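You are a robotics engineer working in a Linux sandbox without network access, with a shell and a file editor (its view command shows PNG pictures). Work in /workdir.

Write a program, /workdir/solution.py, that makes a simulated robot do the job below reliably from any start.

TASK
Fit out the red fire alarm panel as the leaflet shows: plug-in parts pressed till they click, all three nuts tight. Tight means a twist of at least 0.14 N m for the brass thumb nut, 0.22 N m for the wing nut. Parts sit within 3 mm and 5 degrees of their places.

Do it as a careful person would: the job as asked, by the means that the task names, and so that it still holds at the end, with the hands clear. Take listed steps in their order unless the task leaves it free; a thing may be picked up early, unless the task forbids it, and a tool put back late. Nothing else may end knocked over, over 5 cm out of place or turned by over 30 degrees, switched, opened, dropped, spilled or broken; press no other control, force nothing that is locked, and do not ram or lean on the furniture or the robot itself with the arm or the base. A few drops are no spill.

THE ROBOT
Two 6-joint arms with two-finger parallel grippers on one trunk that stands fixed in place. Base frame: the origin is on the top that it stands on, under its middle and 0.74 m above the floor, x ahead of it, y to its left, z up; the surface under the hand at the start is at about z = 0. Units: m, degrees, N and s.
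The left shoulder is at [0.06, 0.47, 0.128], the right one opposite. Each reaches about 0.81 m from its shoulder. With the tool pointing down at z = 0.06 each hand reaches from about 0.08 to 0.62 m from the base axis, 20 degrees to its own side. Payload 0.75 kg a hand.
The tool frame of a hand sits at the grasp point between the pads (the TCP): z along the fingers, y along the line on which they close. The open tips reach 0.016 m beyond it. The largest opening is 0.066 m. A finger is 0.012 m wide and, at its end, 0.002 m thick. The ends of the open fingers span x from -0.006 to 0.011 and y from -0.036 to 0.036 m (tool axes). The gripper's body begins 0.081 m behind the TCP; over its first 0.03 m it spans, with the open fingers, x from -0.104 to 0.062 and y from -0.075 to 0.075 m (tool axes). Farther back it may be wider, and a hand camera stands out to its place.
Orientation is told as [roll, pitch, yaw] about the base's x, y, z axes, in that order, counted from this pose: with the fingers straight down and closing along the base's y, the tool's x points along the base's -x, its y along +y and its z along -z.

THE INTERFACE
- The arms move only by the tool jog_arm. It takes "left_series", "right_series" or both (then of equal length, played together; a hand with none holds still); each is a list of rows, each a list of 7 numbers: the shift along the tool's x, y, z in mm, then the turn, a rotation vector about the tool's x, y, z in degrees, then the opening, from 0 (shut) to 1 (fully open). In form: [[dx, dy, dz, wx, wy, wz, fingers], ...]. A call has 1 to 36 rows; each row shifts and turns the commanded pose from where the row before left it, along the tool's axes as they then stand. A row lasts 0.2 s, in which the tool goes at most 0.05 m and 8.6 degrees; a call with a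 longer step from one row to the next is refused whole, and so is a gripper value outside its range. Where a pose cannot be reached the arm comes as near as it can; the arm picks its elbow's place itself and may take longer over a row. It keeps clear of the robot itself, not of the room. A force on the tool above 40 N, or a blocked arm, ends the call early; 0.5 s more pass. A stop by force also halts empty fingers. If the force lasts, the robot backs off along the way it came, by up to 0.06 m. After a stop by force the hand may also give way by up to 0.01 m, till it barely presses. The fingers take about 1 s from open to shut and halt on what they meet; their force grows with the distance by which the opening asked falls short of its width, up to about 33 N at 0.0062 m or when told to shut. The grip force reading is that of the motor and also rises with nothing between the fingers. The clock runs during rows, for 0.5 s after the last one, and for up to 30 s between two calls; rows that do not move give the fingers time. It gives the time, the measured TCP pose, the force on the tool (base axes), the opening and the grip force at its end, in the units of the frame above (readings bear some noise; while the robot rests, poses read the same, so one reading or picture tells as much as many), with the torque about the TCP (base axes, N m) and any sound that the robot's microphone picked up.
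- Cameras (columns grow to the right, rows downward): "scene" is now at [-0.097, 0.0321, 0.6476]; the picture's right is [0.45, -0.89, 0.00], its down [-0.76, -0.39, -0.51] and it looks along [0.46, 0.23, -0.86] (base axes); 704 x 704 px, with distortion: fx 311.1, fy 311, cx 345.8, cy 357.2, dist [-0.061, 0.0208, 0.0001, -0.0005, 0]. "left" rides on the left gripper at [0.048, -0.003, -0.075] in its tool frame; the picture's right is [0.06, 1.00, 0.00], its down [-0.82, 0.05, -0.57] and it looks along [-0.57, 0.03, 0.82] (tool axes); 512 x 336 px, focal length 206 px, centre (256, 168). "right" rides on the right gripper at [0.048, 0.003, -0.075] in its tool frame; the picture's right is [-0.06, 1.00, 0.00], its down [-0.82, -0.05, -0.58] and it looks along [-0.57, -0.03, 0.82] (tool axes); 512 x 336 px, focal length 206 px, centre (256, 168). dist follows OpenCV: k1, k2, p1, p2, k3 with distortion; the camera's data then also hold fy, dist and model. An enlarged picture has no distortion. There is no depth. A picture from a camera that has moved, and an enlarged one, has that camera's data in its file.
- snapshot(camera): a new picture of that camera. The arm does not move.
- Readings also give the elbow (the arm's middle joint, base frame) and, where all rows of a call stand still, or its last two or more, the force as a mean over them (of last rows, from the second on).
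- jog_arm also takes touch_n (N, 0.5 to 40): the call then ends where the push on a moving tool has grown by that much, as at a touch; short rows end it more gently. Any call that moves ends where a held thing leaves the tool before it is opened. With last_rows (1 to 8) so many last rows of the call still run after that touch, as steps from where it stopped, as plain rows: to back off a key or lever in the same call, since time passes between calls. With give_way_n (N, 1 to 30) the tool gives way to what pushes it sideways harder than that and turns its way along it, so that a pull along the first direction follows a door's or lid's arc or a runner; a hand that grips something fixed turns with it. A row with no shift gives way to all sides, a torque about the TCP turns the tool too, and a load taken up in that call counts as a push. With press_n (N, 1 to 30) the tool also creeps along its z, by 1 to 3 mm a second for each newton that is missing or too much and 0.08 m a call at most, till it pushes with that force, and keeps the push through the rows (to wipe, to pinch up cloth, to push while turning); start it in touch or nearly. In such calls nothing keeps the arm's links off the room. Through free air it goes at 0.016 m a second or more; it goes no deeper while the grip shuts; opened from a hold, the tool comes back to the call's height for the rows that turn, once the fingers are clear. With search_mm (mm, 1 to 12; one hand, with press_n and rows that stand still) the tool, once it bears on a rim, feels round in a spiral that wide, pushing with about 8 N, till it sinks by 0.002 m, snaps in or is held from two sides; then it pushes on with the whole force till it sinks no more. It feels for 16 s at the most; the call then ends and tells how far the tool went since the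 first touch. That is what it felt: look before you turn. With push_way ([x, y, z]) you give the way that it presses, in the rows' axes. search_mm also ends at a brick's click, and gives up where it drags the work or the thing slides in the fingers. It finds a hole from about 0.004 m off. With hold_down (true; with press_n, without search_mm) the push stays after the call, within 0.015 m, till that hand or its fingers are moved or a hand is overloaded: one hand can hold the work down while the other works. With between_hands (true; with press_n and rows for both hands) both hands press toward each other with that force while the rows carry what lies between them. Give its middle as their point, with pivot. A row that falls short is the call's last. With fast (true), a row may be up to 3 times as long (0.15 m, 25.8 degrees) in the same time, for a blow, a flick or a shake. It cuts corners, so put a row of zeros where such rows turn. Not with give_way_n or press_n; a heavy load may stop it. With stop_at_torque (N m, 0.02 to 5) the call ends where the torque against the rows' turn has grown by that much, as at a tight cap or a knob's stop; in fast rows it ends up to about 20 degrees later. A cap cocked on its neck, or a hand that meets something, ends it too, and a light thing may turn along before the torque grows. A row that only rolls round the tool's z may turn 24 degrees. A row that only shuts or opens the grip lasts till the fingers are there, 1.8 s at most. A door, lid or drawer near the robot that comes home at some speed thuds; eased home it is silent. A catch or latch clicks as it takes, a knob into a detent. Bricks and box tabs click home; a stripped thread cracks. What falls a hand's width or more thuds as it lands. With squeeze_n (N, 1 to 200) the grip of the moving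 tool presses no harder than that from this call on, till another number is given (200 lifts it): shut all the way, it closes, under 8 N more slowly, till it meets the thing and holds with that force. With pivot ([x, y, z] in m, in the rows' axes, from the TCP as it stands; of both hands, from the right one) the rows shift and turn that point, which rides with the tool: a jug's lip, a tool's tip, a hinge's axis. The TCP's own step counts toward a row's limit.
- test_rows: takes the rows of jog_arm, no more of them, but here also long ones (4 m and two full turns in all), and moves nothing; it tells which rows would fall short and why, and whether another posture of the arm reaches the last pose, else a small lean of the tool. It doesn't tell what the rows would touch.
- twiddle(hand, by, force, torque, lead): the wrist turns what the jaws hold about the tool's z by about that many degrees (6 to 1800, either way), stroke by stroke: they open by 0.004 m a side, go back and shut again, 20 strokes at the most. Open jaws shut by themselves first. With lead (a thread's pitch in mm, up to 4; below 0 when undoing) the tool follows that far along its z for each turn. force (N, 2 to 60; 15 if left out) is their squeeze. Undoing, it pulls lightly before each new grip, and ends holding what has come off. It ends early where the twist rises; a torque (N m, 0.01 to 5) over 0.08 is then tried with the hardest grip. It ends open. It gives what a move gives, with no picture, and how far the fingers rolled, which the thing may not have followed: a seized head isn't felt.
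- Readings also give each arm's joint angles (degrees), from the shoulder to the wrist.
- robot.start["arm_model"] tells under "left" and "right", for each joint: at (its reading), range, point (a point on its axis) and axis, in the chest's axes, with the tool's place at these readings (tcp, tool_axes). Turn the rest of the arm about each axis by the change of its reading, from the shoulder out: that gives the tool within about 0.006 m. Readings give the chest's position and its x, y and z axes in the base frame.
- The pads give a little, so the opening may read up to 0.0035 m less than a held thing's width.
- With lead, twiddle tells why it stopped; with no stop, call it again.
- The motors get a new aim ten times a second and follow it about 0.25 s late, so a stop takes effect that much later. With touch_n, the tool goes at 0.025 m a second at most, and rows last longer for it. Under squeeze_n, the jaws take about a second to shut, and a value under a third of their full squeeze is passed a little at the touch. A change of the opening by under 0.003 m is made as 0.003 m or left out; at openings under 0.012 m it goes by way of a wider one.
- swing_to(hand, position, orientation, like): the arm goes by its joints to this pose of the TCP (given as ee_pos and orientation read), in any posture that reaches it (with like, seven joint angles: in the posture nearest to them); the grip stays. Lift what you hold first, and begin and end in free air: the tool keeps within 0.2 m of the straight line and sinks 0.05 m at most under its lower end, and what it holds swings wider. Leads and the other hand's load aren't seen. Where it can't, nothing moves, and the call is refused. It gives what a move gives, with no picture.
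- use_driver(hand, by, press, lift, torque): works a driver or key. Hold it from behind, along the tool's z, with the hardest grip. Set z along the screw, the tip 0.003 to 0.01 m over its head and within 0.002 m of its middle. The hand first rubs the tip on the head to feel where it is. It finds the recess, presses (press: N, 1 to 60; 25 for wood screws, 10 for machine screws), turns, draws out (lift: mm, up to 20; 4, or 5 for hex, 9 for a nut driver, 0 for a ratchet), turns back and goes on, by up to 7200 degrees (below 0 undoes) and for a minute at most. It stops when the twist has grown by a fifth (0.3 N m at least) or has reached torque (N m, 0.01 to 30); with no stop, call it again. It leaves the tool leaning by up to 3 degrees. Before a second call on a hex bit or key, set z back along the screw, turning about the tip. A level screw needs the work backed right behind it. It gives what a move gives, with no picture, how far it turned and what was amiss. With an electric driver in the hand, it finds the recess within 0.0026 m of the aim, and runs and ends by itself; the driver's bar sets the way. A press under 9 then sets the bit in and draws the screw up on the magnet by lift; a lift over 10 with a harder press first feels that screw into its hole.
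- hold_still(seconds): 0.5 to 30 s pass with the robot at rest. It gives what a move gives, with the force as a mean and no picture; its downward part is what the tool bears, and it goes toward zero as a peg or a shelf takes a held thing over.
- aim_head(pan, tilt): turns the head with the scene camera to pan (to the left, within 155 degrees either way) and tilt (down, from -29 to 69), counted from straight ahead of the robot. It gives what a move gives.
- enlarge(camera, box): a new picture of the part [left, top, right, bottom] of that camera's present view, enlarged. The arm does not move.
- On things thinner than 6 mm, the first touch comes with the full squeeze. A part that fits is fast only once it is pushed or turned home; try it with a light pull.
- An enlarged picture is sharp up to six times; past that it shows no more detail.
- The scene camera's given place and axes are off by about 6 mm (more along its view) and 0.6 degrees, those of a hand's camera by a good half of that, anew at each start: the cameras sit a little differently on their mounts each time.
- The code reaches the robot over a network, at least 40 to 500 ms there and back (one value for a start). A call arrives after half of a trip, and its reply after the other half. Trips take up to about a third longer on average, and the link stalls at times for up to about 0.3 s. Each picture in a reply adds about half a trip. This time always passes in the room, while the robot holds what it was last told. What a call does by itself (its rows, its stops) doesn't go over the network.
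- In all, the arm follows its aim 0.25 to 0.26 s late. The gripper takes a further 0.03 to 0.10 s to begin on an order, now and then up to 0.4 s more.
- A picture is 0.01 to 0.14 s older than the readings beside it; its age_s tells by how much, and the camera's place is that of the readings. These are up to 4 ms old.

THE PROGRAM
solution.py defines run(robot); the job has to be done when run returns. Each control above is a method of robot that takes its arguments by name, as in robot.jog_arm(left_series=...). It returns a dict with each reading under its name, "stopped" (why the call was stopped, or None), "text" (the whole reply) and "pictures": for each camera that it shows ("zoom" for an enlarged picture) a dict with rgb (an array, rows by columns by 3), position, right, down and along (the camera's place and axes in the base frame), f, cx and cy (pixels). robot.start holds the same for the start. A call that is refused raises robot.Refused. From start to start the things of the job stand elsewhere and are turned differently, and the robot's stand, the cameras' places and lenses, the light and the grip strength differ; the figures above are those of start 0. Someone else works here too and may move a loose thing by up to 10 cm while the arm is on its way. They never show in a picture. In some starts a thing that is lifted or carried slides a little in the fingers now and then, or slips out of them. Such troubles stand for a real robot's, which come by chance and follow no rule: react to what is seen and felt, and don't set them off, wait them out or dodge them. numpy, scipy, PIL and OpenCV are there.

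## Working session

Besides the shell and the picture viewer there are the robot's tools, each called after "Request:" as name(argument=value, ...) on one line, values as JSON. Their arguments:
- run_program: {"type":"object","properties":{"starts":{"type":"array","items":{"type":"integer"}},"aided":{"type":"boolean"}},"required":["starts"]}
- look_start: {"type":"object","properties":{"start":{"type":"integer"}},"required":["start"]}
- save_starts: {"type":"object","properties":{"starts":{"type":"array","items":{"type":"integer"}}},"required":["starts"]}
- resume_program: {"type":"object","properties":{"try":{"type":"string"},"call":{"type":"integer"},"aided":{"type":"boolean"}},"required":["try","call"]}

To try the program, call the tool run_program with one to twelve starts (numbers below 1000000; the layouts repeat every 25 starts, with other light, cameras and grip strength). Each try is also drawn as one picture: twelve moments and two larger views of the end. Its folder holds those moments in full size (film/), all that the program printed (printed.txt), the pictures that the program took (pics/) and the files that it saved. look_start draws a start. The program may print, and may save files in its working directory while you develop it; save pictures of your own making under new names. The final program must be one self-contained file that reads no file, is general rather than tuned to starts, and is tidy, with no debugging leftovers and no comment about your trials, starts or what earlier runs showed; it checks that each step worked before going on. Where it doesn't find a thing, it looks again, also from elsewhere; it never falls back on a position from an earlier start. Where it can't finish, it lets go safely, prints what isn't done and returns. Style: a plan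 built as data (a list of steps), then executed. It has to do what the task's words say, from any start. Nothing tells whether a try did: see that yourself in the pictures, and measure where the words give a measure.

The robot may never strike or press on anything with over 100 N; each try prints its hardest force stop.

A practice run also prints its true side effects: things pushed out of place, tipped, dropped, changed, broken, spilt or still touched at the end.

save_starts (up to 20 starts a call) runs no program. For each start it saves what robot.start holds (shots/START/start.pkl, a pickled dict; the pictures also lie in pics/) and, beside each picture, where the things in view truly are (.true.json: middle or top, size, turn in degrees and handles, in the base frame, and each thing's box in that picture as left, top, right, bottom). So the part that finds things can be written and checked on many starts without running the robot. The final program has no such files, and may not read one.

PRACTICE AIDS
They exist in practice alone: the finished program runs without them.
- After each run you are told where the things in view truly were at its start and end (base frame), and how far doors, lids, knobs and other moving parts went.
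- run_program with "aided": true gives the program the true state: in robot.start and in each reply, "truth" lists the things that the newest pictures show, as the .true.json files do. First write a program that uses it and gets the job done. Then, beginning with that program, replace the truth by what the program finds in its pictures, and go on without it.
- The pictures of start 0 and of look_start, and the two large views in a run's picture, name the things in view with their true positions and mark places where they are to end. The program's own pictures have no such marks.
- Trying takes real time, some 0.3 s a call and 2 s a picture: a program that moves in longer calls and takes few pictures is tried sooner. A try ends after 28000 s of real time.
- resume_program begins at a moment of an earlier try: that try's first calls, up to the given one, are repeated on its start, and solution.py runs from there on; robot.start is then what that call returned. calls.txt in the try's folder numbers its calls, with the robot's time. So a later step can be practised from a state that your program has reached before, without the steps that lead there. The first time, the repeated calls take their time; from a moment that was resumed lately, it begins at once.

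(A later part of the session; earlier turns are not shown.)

View /workdir/tmp/a.jpg

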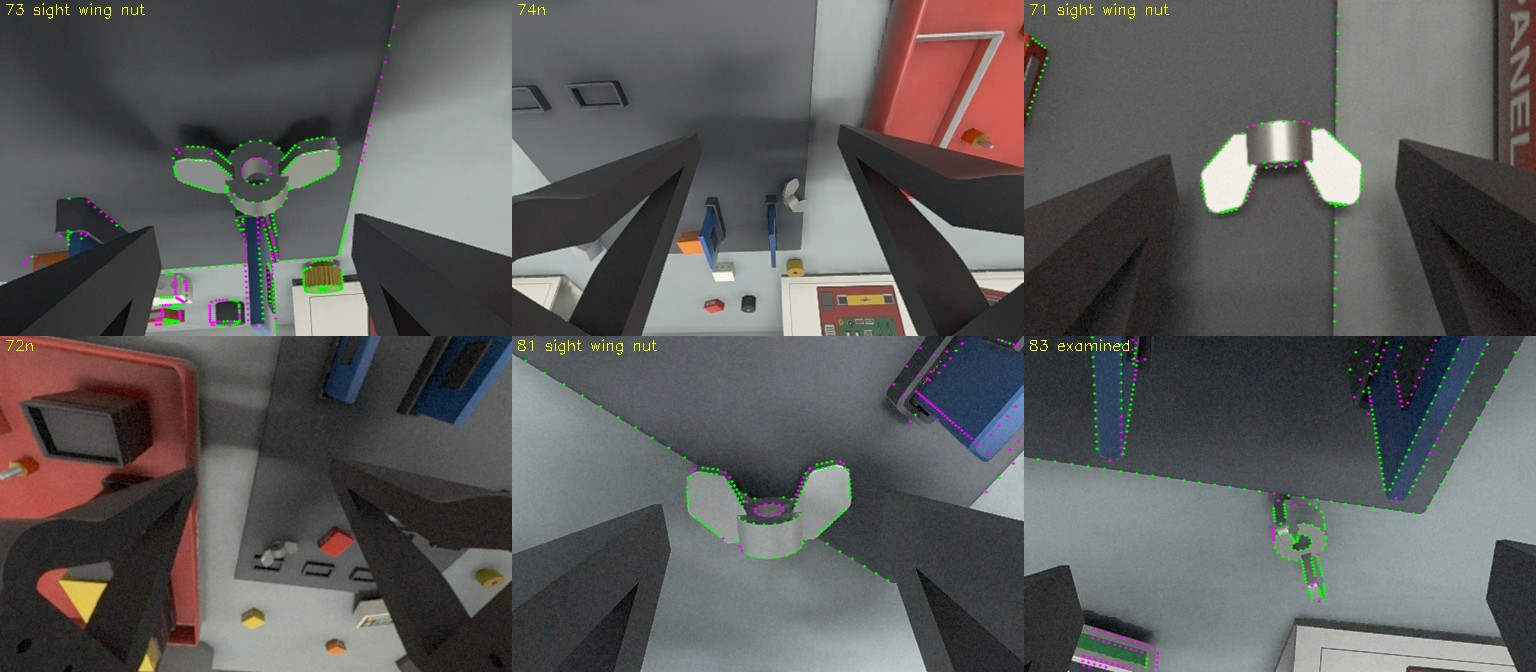

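```bash
cd /workdir && ls src dev && wc -l src/*.py && cat dev/x19.py dev/e14.py dev/trace.py && cat src/l_plan.py
```

```text
dev:
base.py
crop.py
e1.py
e10.py
e11.py
e12.py
e13.py
e14.py
e15.py
e2.py
e3.py
e4.py
e5.py
e6.py
e7.py
e8.py
e9.py
ed.py
extra.pkl
fit0.py
helpers.py
lib.py
maps.py
models0.py
models1.py
models2.py
mont.py
replay.py
show.py
smap.py
t1.py
t2.py
t_find.py
t_lag.py
t_marks.py
t_plan.py
t_survey.py
tags.py
trace.py
x17.py
x18.py
x19.py
x20.py
x24.py

src:
a_geometry.py
b_solids.py
c_models.py
d_vision.py
e_kinematics.py
f_arm.py
g_calibration.py
h_clearance.py
i_survey.py
j_planning.py
k_job.py
l_plan.py
   109 src/a_geometry.py
   102 src/b_solids.py
   240 src/c_models.py
   367 src/d_vision.py
    46 src/e_kinematics.py
   282 src/f_arm.py
   142 src/g_calibration.py
    64 src/h_clearance.py
   252 src/i_survey.py
   446 src/j_planning.py
   665 src/k_job.py
    41 src/l_plan.py
  2756 total

MOST_MISHAPS=8
import os
def run(robot):
    J=Job(robot);k=int(os.getcwd().split('start')[-1].split('_')[0]);t0=time.time()
    try:
        if 'tweak' in globals(): tweak(J,k)
        J.persist(J.prepare)
        for i in STEPS.get(k,range(20)):
            step=PLAN[i];tr('STEP',i,step.kind.name,f"{J.arms[0].robot.start['clock'] and ''}{max(a.reply['clock'] for a in J.arms):.0f}s");save()
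            if not J.persist(functools.partial(J.advance,step)):
                print('FAILED',i);tr('FAILED',i);J.persist(J.withdraw)
                for t in J.of_kind(step.kind):
                    if t.fitted: t.secured=True
                if i==0: break
        J.persist(J.withdraw)
    except Exception: tr(traceback.format_exc());print(traceback.format_exc()[-300:])
    finish()
STEPS={}

import pickle,time,traceback,resource
np.set_printoptions(precision=1,suppress=True,linewidth=220)
U=np.r_[[1000]*3,[1/DEG]*3];LOG=[];TR=open('trace.txt','w');CALLS=[0];JOB=[None]
def tr(*a): print(*a,file=TR,flush=True)
def save(): pickle.dump(LOG,open('log.pkl','wb'));pickle.dump(JL,open('joints.pkl','wb'))
def state(): return [(t.kind.name,t.T,t.holder.side if t.holder else None,t.grasp,t.fitted) for t in JOB[0].things] if JOB[0] else []
def wrap(owner,name,after=None,before=None):
    f=getattr(owner,name)
    def g(*a,**k):
        b=before(*a,**k) if before else None
        r=f(*a,**k)
        if after: after(r,b,*a,**k)
        return r
    setattr(owner,name,g)
def keep(view,b,arm,*a,**k):
    side=getattr(arm,'side','scene');view.no=len(LOG)
    LOG.append(dict(rgb=cv2.imencode('.jpg',view.rgb,[1,95])[1],f=view.f,cx=view.centre[0]+.5,cy=view.centre[1]+.5,T=view.T,reading=view.reading,side=side,
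        tool=arm.tool if side!='scene' else None,opening=getattr(arm,'opening',None),before=state()))
wrap(Arm,'look',keep);wrap(Head,'look',keep)
def note(tag):
    LOG[-1]['tag']=tag;LOG[-1]['after']=state();return f'#{len(LOG)-1}'
def t_follow(r,b,A,path,push=None,**k):
    e=difference(A.tool,tool_pose(A.shoulder,path[-1]))*U
    tr(f"   {A.reply['clock']:.0f}s {A.side[0]} n={len(path)} d={difference(A.tool,b)[:3]*1000} err={e} F={A.force}",f'push={-push[-1][2]:.0f}' if push is not None else '',A.reply['stopped'] or '',[v for k,v in A.reply.items() if 'sound' in k or 'hear' in k] or '') if not k.get('quiet') and not (push is not None and len(path)==2 and abs(path[1][5]-path[0][5])>DEG) else 0
wrap(Arm,'follow',t_follow,lambda A,*a,**k:A.tool)
wrap(Arm,'grip',lambda r,b,A,j,**k:tr(f'   grip {j*1000:.0f} -> {A.opening*1000:.1f} {A.reply[A.side+"_gripper_force"]} moved {difference(A.tool,b)*U}',A.reply['stopped'] or ''),lambda A,*a,**k:A.tool)
FITS=[];_refine=refine
def refine(*a,**k): FITS.append(_refine(*a,**k));return FITS[-1]
def mid(t,T): return T@pose(t.kind.middle)
wrap(Job,'sight',lambda r,b,J,A,t,*a,**k:tr('  sight',note('sight '+t.kind.name),[round(f.score,2) for f in FITS],difference(mid(t,t.T),mid(t,b))*U,'at',t.middle*1000,'low',round(apply(t.T,t.kind.corners)[:,2].min()*1000,1)),lambda J,A,t,*a,**k:(FITS.clear(),t.T)[1])
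wrap(Job,'sight_held',lambda r,b,J,A,t,v:tr('  held',note('held '+t.kind.name),[round(f.score,2) for f in FITS],difference(t.grasp,b)*U,f'o={A.opening*1000:.1f}'),lambda J,A,t,v:(FITS.clear(),t.grasp)[1])
wrap(Job,'sight_panel',lambda r,b,J,v,s:(tr('  panel',note('panel'),[(round(f.score,2),f.count) for f in FITS],difference(J.seat(s),b)*U),FITS.clear()),lambda J,v,s:(FITS.clear(),J.seat(s))[1])
wrap(Job,'examine',lambda r,b,J,A,t,n:note('examined'))
wrap(Job,'sight_stud',lambda r,b,J,A,t,s,a:tr('  stud',note('stud'),[(round(f.score,2),f.count) for f in FITS],difference(J.seat(s),b)*U,'off',(A.tool-a)[:3,3]@A.tool[:3,:3]*1000),lambda J,A,t,s,a:(FITS.clear(),J.seat(s))[1])
wrap(Job,'tell_way_up',lambda r,b,J,t,*a:t.votes is not None and tr('   marks',None if b is None else (b*100).round(),(t.votes*100).round(),'' if r is FLIPS[0] else 'FLIP'),lambda J,t,*a:t.votes)
def t_route(r,b,J,step): tr(f' route {r.thing.kind.name} {r.arm.side[0]} {"station" if r.station is not None else "seat"} {"askew"*int(r.askew)} cost {r.cost:.1f} w={r.width} cpu {time.process_time():.0f}')
wrap(Job,'route',t_route)
for n in('pick','set_down','insert','examine','park','survey','tighten','recover','push_home','seek','note_fall','find_panel'):
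    if hasattr(Job,n): wrap(Job,n,None,lambda J,*a,n=n,**k:tr(' *',n) if n!='park' else None)
wrap(Job,'survey',lambda r,b,J,*a,**k:tr(' survey',note('survey'),'missing',[t.kind.name for t in J.things if t.T is None][:6]))
wrap(Job,'__init__',lambda r,b,J,robot:JOB.__setitem__(0,J))
wrap(Calibration,'sight_case',lambda r,b,C,e,*a:tr('  cal',getattr(e,'side','head'),round(r.score,2),r.count))
wrap(Calibration,'sight_fingers',lambda r,b,C,A,*a:tr('  fingers',round(r.score,2),A.errors/np.r_[[MM]*3,[DEG]*8,[MM]*3,[DEG]*3]))
JL=[]
def t_send(r,b,A,rows,**k):
    if not r: tr('   !!',A.reply['stopped'],[(x,v) for x,v in A.reply.items() if 'reach' in x],A.tool[:3,3]*1000,A.joints/DEG)
wrap(Arm,'send',t_send)
wrap(Arm,'follow',lambda r,b,A,path,push=None,**k:JL.append((A.side,A.reply['clock'],b[0],b[1],A.reading,joint_angles(A.given_shoulder,A.aim),path[-1]-A.zeros,A.bias.copy(),A.aim_known and r,push is not None,k,A.reply[A.side+'_joint angles'],getattr(JOB[0].held_by(A),'kind',CASE).name,A.force)),lambda A,*a,**k:(A.reading,joint_angles(A.given_shoulder,A.aim)))
wrap(Arm,'roll',lambda r,b,A,a,*x,**k:tr(f'   roll {a/DEG:.1f} q6={A.joints[5]/DEG:.1f} tw={A.twist:.2f} lag={(joint_angles(A.given_shoulder,A.aim)[5]-A.reading[5])/DEG:.1f} o={A.opening*1000:.1f} d={difference(A.tool,b)[:3]*1000}',[(k,v) for k,v in A.reply.items() if 'hear' in k] or ''),lambda A,*a,**k:A.tool)
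wrap(Job,'sight_seated',lambda r,b,J,A,t,s:tr('  seated',note('seated'),[round(f.score,2) for f in FITS],(t.T-J.seat(s))[:3,3]*1000,round(difference(t.T,b)[5]/DEG,1),'lean',[round(lean(f.T)/DEG,1) for f in FITS]),lambda J,A,t,s:(FITS.clear(),t.T)[1])
wrap(Arm,'feel_round',lambda r,b,A:tr('   felt',difference(A.tool,b)*U,FELT[0],A.clicked),lambda A:A.tool)
FELT=[0];HEARD=set()
def t_listen(r,b,A,reply):
    h=[(k,v) for k,v in reply.items() if 'hear' in k]
    if h: tr('   HEARD',h,reply.get('clock'))
wrap(Arm,'listen',t_listen)
wrap(Arm,'send',lambda r,b,A,rows,**k:'search_mm' in k and FELT.__setitem__(0,(A.reply['stopped'],A.force,[(x,v) for x,v in A.reply.items() if not x.startswith(('left','right','chest','head','text','pict','stopped'))])))
wrap(Arm,'swing',lambda r,b,A,q:tr(f"   {A.reply['clock']:.0f}s swing moved {difference(A.tool,b[0])[:3]*1000} bias was {b[1]/DEG}",'' if A.aim_known else 'AIM UNKNOWN'),lambda A,q:(A.tool,A.bias))
def t_trouble(self,*a): Exception.__init__(self,*a);tr('TROUBLE',*a,f'#{len(LOG)-1}',[round(f.score,2) for f in FITS[-4:]])
Trouble.__init__=t_trouble
wrap(Job,'enter',lambda r,b,J,t,s,u:tr('  entered h',round(J.height(t,s)*1000,1),'tilt',round(float(tilts(t.holder.tool))/DEG)))
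wrap(Job,'let_go',None,lambda J,A,t,T:tr('  let go',difference(A.tool@t.grasp,T)*U))
def finish(): save();print(f'cpu {time.process_time():.0f} s, {resource.getrusage(0).ru_maxrss//1024} MB')
import sys
wrap(Job,'recover',None,lambda J:None if isinstance(sys.exc_info()[1],Trouble) else tr('TROUBLE unexpected',traceback.format_exc()))
# ---------------------------------------------------------------------------
# The plan, as the leaflet shows it. Places are millimetres in the frame of the case or the board.
# ---------------------------------------------------------------------------

class Step(collections.namedtuple("Step", "kind base place depth clicks twist tilt_cost", defaults=(False, 0, 5))):
    """depth: how far the part sinks into its seat. twist: what makes a nut tight. tilt_cost: how much a slanted grasp harms."""

    @property
    def entered(self):
        """The greatest height over its seat at which a part is surely in."""
        return self.depth - 1.4 if self.clicks or self.twist else 2.6

    @property
    def on_tall_stud(self):
        return self.base is CASE and self.place[:2] == TALL_STUD


PLAN = [
    Step(BOARD, CASE, (-20, 43, 16), 11, tilt_cost=2),
    *(Step(THUMB_NUT, BOARD, (x + 20, y - 43, 2), 9, twist=0.14, tilt_cost=1) for x, y in STUDS),
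    *(Step(plug, BOARD, (x, 36, 2), 8, clicks=True)
      for plug, x in ((ORANGE_PLUG, -57), (BLUE_PLUG, -19), (YELLOW_PLUG, 19), (WHITE_PLUG, 57))),
    *(Step(CARD, BOARD, (x, -8, 2), 10, clicks=True) for x in (-76, -42)),
    *(Step(RELAY, BOARD, (x, 2, 2), 6, clicks=True) for x in (42, 74)),
    Step(BUZZER, BOARD, (60, -32, 2), 5.2, clicks=True),
    *(Step(FUSE, BOARD, (x, -36, 2), 7, clicks=True) for x in (-12, 24)),
    Step(DISPLAY, CASE, (113, -60, 36), 6, clicks=True),
    Step(SUPPLY, CASE, (118, 52, 6), 10),
    *(Step(BATTERY, CASE, (x, -62, 6), 10, tilt_cost=1) for x in (-87, 23)),
    Step(STRAP, CASE, (*TALL_STUD, 59), 16, tilt_cost=1),
    Step(WING_NUT, CASE, (*TALL_STUD, 71), 13, twist=0.22, tilt_cost=0),
]


def run(robot):
    job, left = Job(robot), list(PLAN)
    if job.persist(job.prepare):
        while left and job.persist(functools.partial(job.advance, left[0])):
            left.pop(0)
    job.persist(job.withdraw)
    print("Not done: " + ", ".join(step.kind.name for step in left) + "." if left else "The panel is fitted out.")
```

```bash
cd /workdir && cat src/k_job.py
```

```text
# ---------------------------------------------------------------------------
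# The job: skills for one part at a time, and what to do when one of them fails.
# ---------------------------------------------------------------------------

SCENERY = (CASE, NEIGHBOUR, LEAFLET, BOARD, MAT, REST)
SEARCH_ORDER = (*SCENERY, STRAP, BATTERY, BATTERY, SUPPLY, DISPLAY, BLUE_PLUG, CARD, CARD, ORANGE_PLUG, YELLOW_PLUG, FUSE, FUSE,
                THUMB_NUT, THUMB_NUT, WHITE_PLUG, BUZZER, RELAY, RELAY, WING_NUT)
LOOKOUTS = tuple(np.array([x, y, 0]) for x in (0.38, 0.25, 0.51, 0.12, 0.62) for y in (0, -0.38, 0.38))
MOST_MOVES, MOST_MISHAPS, MOST_STROKES = 60, 15, 30
TIGHT_MARGINS = ((2, 0.17), (7, 0.1))    # so many readings in a row are to be so much over the twist that is asked
SWIVELS = ((0.55, (0, -8, 8, -18, 18, -30, 30), 5 * MM, 0.1), (0.33, range(45, 330, 15), 8 * MM, 0.15))
FLIPS = (np.eye(4), turn(z=math.pi), turn(y=math.pi), turn(x=math.pi))


class Job:
    def __init__(self, robot):
        self.robot, self.head = robot, Head(robot)
        self.arms = [Arm(robot, side) for side in ("left", "right")]
        self.things = [Thing(kind) for kind in SEARCH_ORDER]
        self.case, self.stale = self.of_kind(CASE)[0], False
        self.case.fitted = True

    def of_kind(self, kind):
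        return [thing for thing in self.things if thing.kind is kind]

    def others(self, thing):
        return [other for other in self.things if other is not thing]

    def held_by(self, arm):
        return next((thing for thing in self.things if thing.holder is arm), None)

    def around(self, thing, point=None):
        return bodies_near(self.others(thing), thing.middle if point is None else point)

    def nearest_arm(self, point):
        return min(self.arms, key=lambda arm: norm(arm.shoulder[:3, 3] - point))

    def seat(self, step):
        return self.of_kind(step.base)[0].T @ shift(*np.multiply(step.place, MM))

    def sits(self, T, step):
        """Whether a part in this pose is in its seat, though it may not be home yet."""
        off = inverse(self.seat(step)) @ T
        square = step.twist or (off @ step.kind.likenesses)[:, 0, 0].max() > math.cos(6 * DEG)
        return square and norm(off[:2, 3]) < 3 * MM and off[2, 3] < step.entered * MM and lean(T) < (6 if step.twist or step.clicks else 3.5) * DEG

    def move_panel(self, step):
        for thing in self.things:
            thing.T = step @ thing.T if thing.fitted else thing.T

    # Moving ------------------------------------------------------------------

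    def travel(self, arm, goal, jaws=None):
        """Takes a hand to a pose; out of a tight place and into one it goes slowly and straight."""
        load, fixed = self.held_by(arm), obstacles(self.things)
        if np.isnan(joint_angles(arm.shoulder, goal)).any():
            raise Trouble(f"out of the {arm.side} arm's reach")
        own = carried_blocks(arm, jaws or arm.opening, load)
        if rise := headroom(arm, arm.tool, own, fixed):
            arm.slide(shift(z=rise) @ arm.tool, stride=0.015)
        arm.jaws, above = jaws or arm.jaws, shift(z=(rise := headroom(arm, goal, own, fixed))) @ goal
        try:
            arm.go(travel_path(arm, q := joint_angles(arm.shoulder, above), own, fixed))
            arm.swing(q)
            if rise:
                arm.settle(above, 1.2 * MM)
                arm.slide(goal, stride=0.015)
        except Trouble:
            if load is None or arm.holds(load.width):
                arm.shunned.append(goal)
            raise

    def park(self, arm):
        goal = pose((0.24, math.copysign(0.5, arm.shoulder[1, 3]), 0.3), TOOL_DOWN)
        if not arm.is_at(goal, 0.02):
            self.travel(arm, goal)

    def use(self, arm):
        """Clears the other arm away."""
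        self.park(self.arms[1 - self.arms.index(arm)])
        return arm

    # Looking -----------------------------------------------------------------

    def survey(self, kinds=SEARCH_ORDER):
        """Checks from the head where the loose things are, and looks for those that are not there."""
        for arm in self.arms:
            self.park(arm)
        survey, self.stale = Survey(self.head.survey(), self.things), False
        if not self.case.examined:
            self.find_panel(survey)
        loose = [t for t in self.things if t.kind in kinds and not t.holder and not t.fitted]
        for thing in placed(loose):
            survey.confirm(thing)
        for anywhere in (False, True):
            for thing in loose:
                if thing.T is None:
                    survey.find(thing, survey.GOOD if anywhere or thing.kind in SCENERY else survey.SURE, anywhere)
        return survey

    def find_panel(self, survey):
        """Finds the case; if it has been shifted, so has all that is in it."""
        found = Thing(CASE)
        Survey(survey.views, []).find(found, survey.GOOD)
        if self.case.T is None:
            self.case.T = found.T
        elif found.T is not None and found.T[:3, 0] @ self.case.T[:3, 0] > 0.7:
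            self.move_panel(upright(found.T, self.case.T[2, 3]) @ inverse(upright(self.case.T)))
        self.case.examined = self.case.T is not None

    def seek(self, thing):
        """Looks for a thing with a hand's camera where it was last seen, then from the head, then all over the bench."""
        if thing.last_seen is not None:
            self.look_round(thing, thing.last_seen[:3, 3] * (1, 1, 0))
        if thing.T is None:
            survey = self.survey()
            if thing.T is None:
                survey.find(thing, survey.FAIR, True, tries=32)
        for spot in LOOKOUTS:
            if thing.T is None:
                self.look_round(thing, spot + (0, self.case.T[1, 3], 0))
        if thing.T is None:
            raise Trouble(f"no {thing.kind.name} is in sight")

    def look_round(self, thing, spot):
        arm = self.nearest_arm(spot)
        if (goal := overlook(arm, spot, self.things)) is not None:
            self.travel(self.use(arm), goal, FULL_OPENING)
            survey = Survey([arm.look(spot + y * goal[:3, 1], 0.09) for y in (0, -0.14, 0.14)], self.things)
            survey.find(thing, survey.FAIR, True)

    def find_case(self):
        """Starts the calibration with the case as the head sees it."""
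        views = self.survey(SCENERY[:3]).views
        if self.case.T is None:
            raise Trouble("the panel case is not in sight")
        calibration = Calibration([*self.arms, self.head], upright(self.case.T, 0))
        for view in sorted(views, key=lambda v: norm(v.pixels(self.case.middle) - v.centre)):
            if view.inside(view.pixels(apply(calibration.case, CASE.shape.points))).mean() > 0.3:
                calibration.sight_case(self.head, view, CASE.shape)
        return calibration

    def prepare(self):
        """Finds the case, calibrates the cameras and the arms on it, and then finds everything else."""
        calibration = self.find_case()
        for arm in self.arms:
            self.calibrate(self.use(arm), calibration)
        self.case.T = calibration.case
        for thing in self.others(self.case):
            thing.T = None
        self.survey()
        for thing in self.things:
            if thing.T is None and thing.kind.grips:
                with contextlib.suppress(Trouble):
                    self.seek(thing)
        return True

    def calibrate(self, arm, calibration):
        unseen = blocks(np.eye(4), spans([span(400, 0, 700, 2000, 0, 90)]))
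        arm.jaws = FULL_OPENING
        for q in calibration.best_postures(arm, outlooks(arm, calibration.case), 7):
            with contextlib.suppress(Trouble):
                arm.go(travel_path(arm, q, carried_blocks(arm, arm.jaws, None), np.vstack([obstacles(self.things), unseen])))
                calibration.sight_case(arm, arm.look(self.case.middle, 0.26), CASE.shape)
        views, openings = [], []
        for jaws in (0.05, 0.03, 0.012):
            arm.grip(jaws)
            views.append(arm.look(apply(arm.tool, (0, 0, 5 * MM)), 0.026))
            openings.append(arm.opening)
        calibration.sight_fingers(arm, views, openings)
        arm.jaws = FULL_OPENING

    def sight(self, arm, thing, earlier=(), reach=8 * MM):
        """Fits a lying thing in a new picture from a hand and in earlier ones; gives the new picture."""
        kind, others, ground = thing.kind, self.around(thing), ground_at(self.others(thing), thing.middle)
        view = arm.look(thing.middle, norm(kind.size) / 2 + reach + 8 * MM)
        views, spreads = [*earlier, view], (7, 3.5, 1.8, 1.0)
        tips = 3 * DEG if kind is BOARD or kind.size.max() < 0.07 else DEG
        stiffness = doubt((5 * MM, 5 * MM, 2 * MM), (tips, tips, 10 * DEG))

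        def settle(shape, T):
            found = refine(views, shape, T, stiffness, others, spreads)
            return Fit(found.T, found.score - borrowed(view, shape, found.T, others))

        def best(shape, poses, keep):
            starts = [T for _, T in search(view, shape, poses, reach, others, 0.6 * MM, keep)]
            return max((settle(shape, T) for T in starts), key=lambda f: f.score, default=Fit(thing.T))

        def put_down(T):
            middle = apply(T, kind.middle)
            height = apply(kind.resting(T, 0, 0, ground), kind.middle)[2]
            return kind.resting(T, *view.on_level(view.pixels(middle), height)[:2], ground)

        if apply(thing.T, kind.corners)[:, 2].min() < -MM:
            thing.T = put_down(thing.T)
        fit = settle(thing.shape, thing.T)
        if fit.score < 0.6 or not earlier:
            turns = (0,) if kind.turns > 2 and lean(thing.T) < 0.5 else (0, -6, 6)
            poses = [nudged(thing.T, np.r_[0, 0, 0, 0, 0, a * DEG], thing.middle) for a in turns]
            fit = max(fit, best(thing.shape, poses, 2), key=lambda f: f.score - 0.03 * (f is not fit))
        if fit.score < (0.4 if thing.examined else 0.55) and kind not in SUPPORTS:
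            poses = [kind.resting(turn(z=a * DEG) @ rest, *thing.middle[:2], ground) for rest in kind.rests
                     for a in range(0, 180 if kind.marked else 360, 12)]
            anew = best(kind.shape, poses, 6)
            if anew.score < 0.55:
                anew = fit_leaning(view, kind.shape, anew, functools.partial(settle, kind.shape), others, 0.6 * MM)
            if anew.score > fit.score + 0.08:
                fit, thing.votes, thing.examined = anew, None, False
        flat, lowest = put_down(levelled(fit.T)), apply(fit.T, kind.corners)[:, 2].min() - ground
        level = norm(difference(flat, fit.T) * (0, 0, 25, 1, 1, 0)) < 9 * DEG
        if level or 0 < lowest < 5 * MM:
            stiffness = doubt((5 * MM, 5 * MM, 0.2 * MM), (0.2 * DEG, 0.2 * DEG, 10 * DEG))
            flat = settle(thing.shape, flat if level else put_down(fit.T))
            fit = max(fit, flat, key=lambda f: f.score + (0.1 if kind is WING_NUT else 0.05) * (f is flat))
        if fit.score < (0.3 if earlier else 0.5 if kind in (BATTERY, SUPPLY) else 0.36):
            thing.doubt()
            self.stale |= thing.T is None
            raise Trouble(f"the {kind.name} is not where it was")
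        thing.T = fit.T
        return view

    def tell_way_up(self, thing, view, T):
        """Adds what a view shows of a block's marks to what earlier ones did; gives the turn that its pose then needs."""
        if not thing.kind.marked or (thing.kind is BATTERY and abs(T[2, 1]) < 0.7):
            return FLIPS[0]
        middle, others = pose(thing.kind.middle), self.around(thing, apply(T, thing.kind.middle))
        flips = [middle @ flip @ inverse(middle) for flip in FLIPS]
        votes = np.array([mark_evidence(view, thing.kind.close, T @ flip, others) for flip in flips])
        best = votes.argmax() if thing.votes is None else ((votes := votes + 0.75 * thing.votes) + (0.03, 0, 0, 0)).argmax()
        thing.votes = votes[np.arange(4) ^ best]
        return flips[best] if best else FLIPS[0]

    def examine(self, arm, thing, near):
        """Looks at a thing aslant, for its exact place, its way up and the places of its neighbours."""
        self.travel(arm, viewpoint(arm, thing, self.others(thing), near), FULL_OPENING)
        wide, surroundings = arm.look(), thing.blocks[None] + np.r_[0, 0, 0, [0.04] * 3, [0] * 9]
        for other in placed(self.others(thing)):
            if not other.fitted and clearance(surroundings, other.blocks)[0] < 0:
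                stiffness = doubt((4 * MM, 4 * MM, 0.5 * MM), (0.5 * DEG, 0.5 * DEG, 2 * DEG))
                for _, T in search(wide, other.shape, [other.T], 9 * MM, self.around(other), keep=1):
                    fit = refine([wide], other.shape, T, stiffness, self.around(other), guess=other.T)
                    other.T = fit.T if fit.score > 0.45 and fit.count > 25 else other.T
        view = self.sight(arm, thing, reach=0.014)
        thing.T, thing.examined = thing.T @ self.tell_way_up(thing, view, thing.T), True

    def sight_held(self, arm, thing, view):
        """Fits the held thing, which may have slid along the pads or swivelled between them; gives the fit's score."""
        tool, before = arm.tool, thing.grasp

        def along_pads(grasp):
            return tool @ nudged(thing.gripped, difference(grasp, thing.gripped) * (1, 0, 1, 0, 1, 0))

        guess, others, pads = along_pads(before), self.around(thing, tool[:3, 3]), tool @ pose((PAD_MIDDLE, 0, TIP - 2 * MM))
        stiffness = doubt((2 * MM, 0.6 * MM, 2 * MM), (2 * DEG, 4 * DEG, 1.5 * DEG), tool)
        fit = first = refine([view], thing.shape, tool @ before, stiffness, others, (5, 2.5, 1.3, 0.9), guess)
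        for enough, angles, reach, handicap in SWIVELS:
            if fit.score < enough:
                poses = [pads @ turn(y=a * DEG) @ shift(z=z * MM) @ inverse(pads) @ guess for a in angles for z in (0, -4, 4)]
                for _, T in search(view, thing.shape, poses, reach, others, 0.5 * MM, 5, level=False):
                    other = refine([view], thing.shape, T, stiffness, others, (4, 2, 1.3, 0.9), along_pads(inverse(tool) @ T))
                    other.score = other.score * min(other.count / max(first.count, 1), 1) ** 0.5 - handicap
                    fit = max(fit, other, key=lambda f: f.score)
        if fit.score > 0.3:
            thing.grasp = inverse(tool) @ fit.T
        if norm(difference(thing.grasp, before)[3:]) > 25 * DEG:
            raise Trouble(f"the {thing.kind.name} has swivelled in the fingers")
        return fit.score

    def look_at_held(self, arm, thing, beyond=0.0, strict=False):
        """Checks on the held thing, in a picture that also shows so much beneath it; with strict, it has to be made out."""
        if not arm.holds(thing.width):
            raise Trouble(f"the {thing.kind.name} is not in the fingers")
        middle = apply(shift(z=-beyond / 2) @ arm.tool @ thing.grasp, thing.kind.middle)
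        view = arm.look(middle, norm(thing.kind.size) / 2 + beyond / 2 + 0.01)
< truncated lines 275-366 >
...       if has_changed():
            return
        arm.shunned.append(goal())
        self.reach_round(arm, thing, route.width, goal(), above)
        if (thing.kind is CARD and bottom > -1.6 * MM) or (thing.kind is WING_NUT and lean(thing.T) > 0.5):
            arm.touch_down(2 * MM - min(bottom, 0))
            arm.relax()
        self.close_on(arm, thing, route.width, 30 if route.askew else 5)
        miss = difference(inverse(arm.tool) @ thing.T, route.grasp) * (1, route.askew, 1, 0, 1, 0)
        thing.holder, thing.gripped, thing.grasp, thing.failures = arm, route.grasp, nudged(route.grasp, miss), 0
        thing.askew, thing.width = route.askew, round(arm.opening / MM) + 2 if route.askew else route.width
        arm.slide(shift(z=HOVER) @ arm.tool, stride=0.015, learn=False)
        self.look_at_held(arm, thing)
        arm.shunned.pop()

    def reach_round(self, arm, thing, width, goal, above):
        """Lowers the open fingers round a thing, the more carefully the less room they leave."""
        arm.clicked, spare = False, np.clip(arm.jaws / MM - width, 2.8, SPARE_OPENING) * MM
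        arm.lower(goal, above, 0.16 * spare, stride=spare)
        miss = difference(goal, arm.tool)[:3]
        if miss[2] < -2.5 * MM or (np.abs(miss @ goal[:3, :3]) > np.array([4, 3.5, 5]) * MM).any():
            raise Trouble(f"the fingers did not get round the {thing.kind.name}")

    def close_on(self, arm, thing, width, leeway=5):
        jaws = arm.jaws
        arm.grip(0)
        if not arm.holds(width, leeway):
            arm.grip(jaws)
            thing.examined = False
            raise Trouble(f"the fingers missed the {thing.kind.name}")

    def let_go(self, arm, thing, T):
        arm.relax()
        arm.grip(opening_for(thing.width) * MM)
        thing.T, thing.holder = T, None
        arm.slide(raised(arm.tool, HOVER), stride=0.015, learn=False)

    def set_down(self, thing, station):
        arm = thing.holder
        self.travel(arm, shift(z=0.03) @ station @ inverse(thing.grasp))
        self.look_at_held(arm, thing)
        goal = station @ inverse(thing.grasp)
        arm.slide(shift(z=8 * MM) @ goal)
        arm.lower(shift(z=-1.8 * MM) @ goal, 5 * MM, 2 * MM, stride=3.5 * MM)
        if thing.askew or thing.failures or thing.kind is WING_NUT or np.abs(station[2, :3]).max() < 0.999:
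            thing.examined, thing.votes = False, None
        if station[2, 2] > 0.5:
            station = thing.kind.resting(levelled(station), *station[:2, 3], ground_at(self.things, station[:3, 3]))
        self.let_go(arm, thing, shift(*(arm.tool @ thing.grasp)[:2, 3] - station[:2, 3]) @ station)

    def height(self, thing, step):
        """How far the held part still is over its seat."""
        return (thing.holder.tool @ thing.grasp)[2, 3] - self.seat(step)[2, 3]

    def enter(self, thing, step, turned):
        """Guides a held part into the mouth of its seat, and lowers it till it meets something."""
        arm, mouth = thing.holder, step.depth * MM

        def goal(height):
            return shift(z=height) @ self.seat(step) @ turned @ inverse(thing.grasp)

        def bottom():
            return (arm.tool @ thing.grasp)[:3, 3]

        def look(beyond, earlier=()):
            view = self.look_at_held(arm, thing, beyond, step.twist)
            if not earlier and (flip := self.tell_way_up(thing, view, arm.tool @ thing.grasp)) is not FLIPS[0]:
                thing.grasp, thing.gripped, thing.T = thing.grasp @ flip, thing.gripped @ flip, thing.T @ flip
                raise Trouble(f"the {thing.kind.name} is held the wrong way round")
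            view.screens.append((thing.shape, arm.tool @ thing.grasp))
            if not step.on_tall_stud:
                self.sight_panel([*earlier, view], step)
            return view

        def is_in(slack=0.0):
            deep = self.height(thing, step) < max(step.entered * MM, 0.4 * mouth) + slack
            return arm.clicked or (deep and norm((bottom() - self.seat(step)[:3, 3])[:2]) < 3.5 * MM)

        if step.on_tall_stud:
            self.sight_stud(arm, thing, step, goal(mouth + 0.022))
            arm.slide(goal(mouth + 0.018))
        else:
            self.travel(arm, goal(mouth + 0.022))
        first = look(0.03)
        arm.slide(goal(mouth + 7 * MM))
        for _ in range(3):
            look(0.015, [first])
            if arm.is_at(goal(self.height(thing, step)), 1.8 * MM, bottom()):
                break
            arm.settle(goal(mouth + 7 * MM), MM, bottom(), tries=2)
        arm.lower(goal(mouth - 2 * MM), 3.5 * MM, 0.45 * MM, bottom)
        arm.touch_down(self.height(thing, step) + 0.5 * MM)
        if not is_in():
            arm.feel_round()
            arm.touch_down(self.height(thing, step) + 0.5 * MM)
        if not arm.clicked:
            self.look_at_held(arm, thing, strict=step.twist)
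        if not is_in(MM * step.clicks):
            raise Trouble(f"the {thing.kind.name} did not enter its seat")

    def snap_in(self, thing, step):
        """Presses a held part home; one that does not click is left to the fingertips only if it stands straight in its socket."""
        arm = thing.holder
        arm.press_home()
        if not arm.clicked:
            self.look_at_held(arm, thing)
            if self.height(thing, step) < -2 * MM or not self.sits(arm.tool @ thing.grasp, step):
                raise Trouble(f"the {thing.kind.name} went awry in its socket")

    def insert(self, thing, step, turned):
        arm = thing.holder
        arm.clicked, thing.failures = False, thing.failures + 1
        thing.bound_for = shift(z=step.entered / 2 * MM) @ self.seat(step) @ turned
        try:
            self.enter(thing, step, turned)
            if step.clicks:
                self.snap_in(thing, step)
        except Trouble:
            if not (step.clicks and arm.clicked):
                raise
        height = self.height(thing, step) if step.twist else 2 * MM * (step.clicks and not arm.clicked)
        thing.fitted, thing.failures = True, 0
        self.let_go(arm, thing, shift(z=height) @ self.seat(step) @ turned)
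        if not step.twist and not step.clicks:
            self.sight_seated(arm, thing, step)
        thing.secured = arm.clicked if step.clicks else not step.twist

    def secure(self, thing, step):
        """Tightens a nut, presses a plug-in part home, or looks whether another part sits well."""
        if step.twist:
            self.tighten(thing, step)
        elif step.clicks:
            self.push_home(thing, step)
        else:
            arm = self.use(self.nearest_arm(thing.middle))
            self.travel(arm, viewpoint(arm, thing, self.others(thing), arm.joints), FULL_OPENING)
            self.sight_seated(arm, thing, step)
        thing.secured = True

    def push_home(self, thing, step):
        """Presses with the fingertips on a part that stands in its socket; one that will not click is taken out again."""
        thing.failures += 1
        if thing.failures > 2:
            thing.fitted, thing.examined = False, False
            raise Trouble(f"the {thing.kind.name} is stuck in its socket")
        arm, tool = fingertip_on(self.arms, self.others(thing), thing)
        self.travel(self.use(arm), shift(z=0.02) @ thing.T @ tool, 0.04)
        self.sight_seated(arm, thing, step)
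        arm.grip(0)
        arm.clicked = False
        arm.slide(shift(z=8 * MM) @ thing.T @ tool)
        arm.lower(thing.T @ tool, 4 * MM, 0.7 * MM, lambda: apply(arm.tool, (PAD_MIDDLE, 0, TIP)))
        with contextlib.suppress(Trouble):
            arm.touch_down(6 * MM)
            arm.press_home()
        arm.relax()
        arm.slide(shift(z=HOVER) @ arm.tool, stride=0.015, learn=False)
        if not arm.clicked:
            raise Trouble(f"the {thing.kind.name} did not click")
        thing.T = pose(self.seat(step)[:3, 3], thing.T)

    def tighten(self, nut, step):
        """Runs a nut down its stud by rolls of the wrist, till the twist is well over what is asked."""
        wrench = Wrench(self.arms, self.others(nut), nut)
        arm, jaws, was_tight = self.use(wrench.arm), opening_for(wrench.sweep) * MM, False
        self.travel(arm, shift(z=0.025) @ wrench.start(), jaws)
        for _ in range(MOST_STROKES):
            self.sight_seated(arm, nut, step)
            goal = wrench.start()
            arm.roll(joint_angles(arm.shoulder, goal)[5] - arm.joints[5])
            if arm.tool[2, 3] - goal[2, 3] < 0.01:
                arm.settle(goal, 0.9 * MM, tries=3)
            self.reach_round(arm, nut, wrench.width, goal, 0.012)
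            self.close_on(arm, nut, wrench.width)
            first, near_seat = arm.joints[5], was_tight or nut.T[2, 3] - self.seat(step)[2, 3] < 1.8 * MM
            arm.press(8 if near_seat else 3)
            was_tight = self.wind(arm, wrench, 5 * DEG if near_seat else 15 * DEG, step.twist)
            turned = arm.joints[5] - first
            nut.T, nut.wound = nut.T @ turn(z=-turned) @ shift(z=-0.9 * MM * turned / 2 / math.pi), True
            arm.relax()
            arm.grip(jaws)
            if was_tight and near_seat:
                return arm.slide(shift(z=HOVER) @ arm.tool, stride=0.015, learn=False)
        raise Trouble(f"the {nut.kind.name} does not get tight")

    def wind(self, arm, wrench, stride, twist):
        """Rolls on to the end of a stroke; tells whether the nut got tight on the way."""
        while wrench.last - arm.joints[5] > 4 * DEG:
            if not arm.roll(min(wrench.last - arm.joints[5], MOST_ROWS * stride), stride, stop_at_torque=0.12):
                twists = []
                while len(twists) < 6 or (len(twists) < 30 and np.mean(twists[-3:]) > 0.15 and arm.joints[5] < wrench.last + 4 * DEG):
                    if not arm.holds(wrench.width):
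                        raise Trouble(f"the fingers slipped off the {wrench.nut.kind.name}")
                    arm.roll(1.5 * DEG)
                    twists.append(arm.twist)
                    if any(sum(twists[-count:]) / count > twist + margin for count, margin in TIGHT_MARGINS):
                        return True
        return False

    def recover(self):
        """Lifts the hands clear after a mishap, and takes note of what they no longer hold."""
        for arm in self.arms:
            thing = self.held_by(arm)
            with contextlib.suppress(Trouble, self.robot.Refused):
                if thing:
                    arm.grip(0)
                    if not arm.holds(thing.width):
                        self.note_fall(arm, thing)
                elif arm.jaws == 0:
                    arm.grip(min(arm.opening + SPARE_OPENING * MM, FULL_OPENING))
                if arm.tool[2, 3] < 0.15:
                    arm.relax()
                    arm.follow(arm.line(shift(z=0.03) @ arm.tool, stride=0.01), learn=False)

    def note_fall(self, arm, thing):
        """A thing that has left the fingers counts as last seen beneath them, or as in its seat till that is looked at."""
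        T = arm.tool @ thing.grasp
        middle = apply(T, thing.kind.middle)
        thing.last_seen = thing.kind.resting(levelled(T), *middle[:2], ground_at(self.others(thing), middle))
        thing.fitted = thing.bound_for is not None and norm((T - thing.bound_for)[:2, 3]) < 0.015
        thing.holder, thing.T, thing.misses = None, thing.bound_for if thing.fitted else None, []
        arm.grip(opening_for(thing.width) * MM)

    # One step of the plan ----------------------------------------------------

    def route(self, step):
        """The best route for a part that will do for a step, or else for one that is in its way."""
        def plan(thing, seat=None, things=self.things, askew=False):
            return Route(self.arms, things, thing, seat, step.tilt_cost, askew)

        seat = shift(z=4 * MM * bool(step.twist)) @ self.seat(step)
        if held := next((t for t in self.things if t.holder), None):
            route = plan(held, seat) if held.kind is step.kind and held.failures < 3 else None
            return route if route and route.works else plan(held)
        parts = [t for t in self.of_kind(step.kind) if not t.fitted]
        for part in parts:
            if part.T is None:
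                self.seek(part)
        route = min((plan(t, seat) for t in parts), key=lambda r: (r.cost - 3 * r.thing.examined, r.thing.examined))
        if route.works or not route.thing.examined:
            return route
        for thing in parts:
            if (route := plan(thing, seat, askew=True)).works:
                return route
            for other in sorted(placed(self.others(thing)), key=lambda t: norm(t.middle - thing.middle))[:5]:
                if other.kind.grips and not other.fitted and plan(thing, seat, self.others(other), True).works:
                    if (route := plan(other, askew=True)).works:
                        return route
        for thing in parts:
            thing.examined, self.stale = False, True
            thing.doubt()
        raise Trouble(f"no way to handle the {step.kind.name}")

    def advance(self, step):
        """Does the next piece of a step; tells whether the step is then done."""
        for thing in self.of_kind(step.kind):
            if thing.fitted and not thing.secured:
                self.secure(thing, step)
                return True
        if self.stale:
            self.survey()
        route = self.route(step)
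        thing = route.thing
        if not thing.examined:
            arm = route.arm if route.works else self.nearest_arm(thing.middle)
            self.examine(self.use(arm), thing, joint_angles(arm.shoulder, thing.T @ inverse(route.grasp)) if route.works else arm.joints)
            thing.fitted = thing.kind is step.kind and thing.failures < 3 and self.sits(thing.T, step)
        elif not thing.holder:
            self.use(route.arm)
            self.pick(thing, route)
        elif route.station is not None:
            self.set_down(thing, route.next_pose())
        else:
            self.insert(thing, step, pose(axes=inverse(self.seat(step)) @ route.next_pose()))
        return thing.secured

    def persist(self, work):
        """Calls on a piece of work till it tells that it is done, recovering from what goes wrong; tells whether it got done."""
        mishaps = 0
        for _ in range(MOST_MOVES):
            try:
                if work():
                    return True
            except Exception as trouble:
                print(f"Mishap: {trouble}.")
                self.recover()
                if (mishaps := mishaps + 1) == MOST_MISHAPS:
                    break
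        return False

    def withdraw(self):
        """Sets down what the hands still hold, and takes them clear of the work."""
        for thing in self.things:
            if thing.holder:
                self.set_down(thing, Route(self.arms, self.things, thing).next_pose())
        for arm in self.arms:
            self.park(arm)
        return True
```

```bash
cd /workdir && rm -rf tmp/src_025 && cp -r src tmp/src_025 && cat src/*.py dev/trace.py dev/e14.py dev/x19.py > solution.py && python3 -c "import ast;ast.parse(open('solution.py').read())" && echo ok && sed -n 272,368p src/k_job.py; df -h /workdir | tail -1
```

```text
ok
            raise Trouble(f"the {thing.kind.name} is not in the fingers")
        middle = apply(shift(z=-beyond / 2) @ arm.tool @ thing.grasp, thing.kind.middle)
        view = arm.look(middle, norm(thing.kind.size) / 2 + beyond / 2 + 0.01)
        if not thing.askew and self.sight_held(arm, thing, view) < 0.22 and strict:
            raise Trouble(f"the {thing.kind.name} cannot be made out in the fingers")
        return view

    def sight_panel(self, views, step):
        """Fits the case or the board in close views, and then the sharp edges inside the case if they matter."""
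        stiffness, spreads = doubt((1.5 * MM, 1.5 * MM, 0.5 * MM), (0.15 * DEG, 0.15 * DEG, 0.5 * DEG)), (5, 2.5, 1.3, 0.9)

        def fit_of(base, shape, reach=0):
            others = [t.body for t in self.others(base) if t.fitted and t is not self.case]
            starts = [T for _, T in search(views[-1], shape, [base.T], reach, others, keep=2)] if reach else [base.T]
            return max((refine(views, shape, T, stiffness, others, spreads) for T in starts), key=lambda f: f.score, default=Fit(base.T))

        base = self.of_kind(step.base)[0]
        fit = fit_of(base, base.kind.shape)
        if fit.score < 0.42:
            fit = max(fit, fit_of(base, base.kind.shape, 0.012), key=lambda f: f.score - 0.08 * (f is not fit))
        if fit.score < 0.25:
            self.case.examined, self.stale = False, True
            raise Trouble("the panel is not where it was")
        self.move_panel(fit.T @ inverse(base.T))
        if (base is self.case or step.twist) and (fit := fit_of(self.case, CASE.close)).score > 0.42:
            self.move_panel(fit.T @ inverse(self.case.T))

    def sight_stud(self, arm, thing, step, above):
        """Looks past the held part at the end of the tall stud, since the batteries hide too much of the case."""
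        def tip(T):
            return apply(T, STUD_END.high.max(0) - (3 * MM, 3 * MM, 0))

        self.travel(arm, peephole(arm, above, thing, tip(self.case.T), obstacles(self.things)))
        screens, others = [(thing.shape, arm.tool @ thing.grasp)], [t.body for t in self.things if t.fitted and t.kind in (STRAP, BATTERY)]
        for _ in range(2):
            view, stiffness = arm.look(tip(self.case.T), 0.025, screens), doubt((3 * MM, 3 * MM, 0.2 * MM), 0.02 * DEG)
            starts = search(view, STUD_END, [self.case.T], 8 * MM, others, 0.4 * MM, 2)
            fit = max((refine([view], STUD_END, T, stiffness, others) for _, T in starts), key=lambda f: f.score, default=Fit(self.case.T))
            if fit.score > 0.33:
                return self.move_panel(shift(*(tip(fit.T) - tip(self.case.T))[:2]))
            self.sight_panel([arm.look(screens=screens)], step)

    def fit_seated(self, view, thing, step):
        others, tips, spreads = self.around(thing), (0.5 if step.twist else 2) * DEG, (7, 3.5, 1.8, 1)
        stiffness = doubt((1.2 * MM, 1.2 * MM, 2 * MM), (tips, tips, 8 * DEG))
        guess = pose((*self.seat(step)[:2, 3], thing.T[2, 3]), upright(thing.T))
        fit = refine([view], thing.shape, guess, stiffness, others, spreads)
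        if fit.score < 0.5:
            yaws = range(0, 360 // thing.kind.turns if step.twist else 1, 15)
            poses = [shift(z=z * MM) @ guess @ turn(z=yaw * DEG) for z in ((0,) if thing.wound else (0, 5)) for yaw in yaws]
            fits = [refine([view], thing.shape, T, stiffness, others, spreads) for _, T in search(view, thing.shape, poses, 4 * MM, others)]
            fit = max([fit, *fits], key=lambda f: f.score - 0.05 * (f is not fit))
        return fit

    def sight_seated(self, arm, thing, step):
        """Fits a part in its seat, for its height and the way it points; one that is not there counts as loose again.

        A nut on its stud tells by itself how the panel has crept."""
        view = arm.look(thing.middle, norm(thing.kind.size) / 2 + 0.028)
        if step.twist and (fit := self.fit_seated(view, thing, step)).score > 0.4 and self.sits(fit.T, step):
            self.move_panel(shift(*(fit.T - self.seat(step))[:2, 3]))
        else:
            self.sight_panel([view], step)
            fit = self.fit_seated(view, thing, step)
        if fit.score < 0.3 or not self.sits(fit.T, step):
            if not thing.wound:
                thing.T, thing.fitted, thing.examined = fit.T, False, False
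            raise Trouble(f"the {thing.kind.name} is not in its seat")
        thing.T = upright(fit.T)

    # Handling ----------------------------------------------------------------

    def pick(self, thing, route):
        """Takes a thing up, unless it turns out to lie otherwise than planned."""
        arm, planned = route.arm, thing.T

        def goal(rise=0.0):
            return raised(thing.T @ inverse(route.grasp), rise)

        def has_changed():
            change = difference(thing.T @ pose(thing.kind.middle), planned @ pose(thing.kind.middle))
            turned = change[3:] * (1, 1, thing.kind.turns < 3 or lean(planned) > 0.5)
            return not thing.examined or norm(change[:3]) > 6 * MM or norm(turned) > 7 * DEG

        self.travel(arm, goal(HOVER), opening_for(route.width) * MM)
        views = [self.sight(arm, thing)]
        thing.T = thing.T @ self.tell_way_up(thing, views[0], thing.T)
        if has_changed():
            return
        tips = apply(goal(), [(x * MM, y * arm.jaws / 2, TIP) for x in (-1, 10) for y in (-1, 1)])[:, 2].min()
        bottom, top = np.percentile(apply(thing.T, thing.kind.corners)[:, 2] - tips, (0, 100))
        above = min(top + 3 * MM, HOVER - 5 * MM)
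        arm.slide(goal(above + 3 * MM))
        self.sight(arm, thing, views)
        if has_changed():
            return
        arm.shunned.append(goal())
/dev/vda        252G  9.8G   72G  13% /
```

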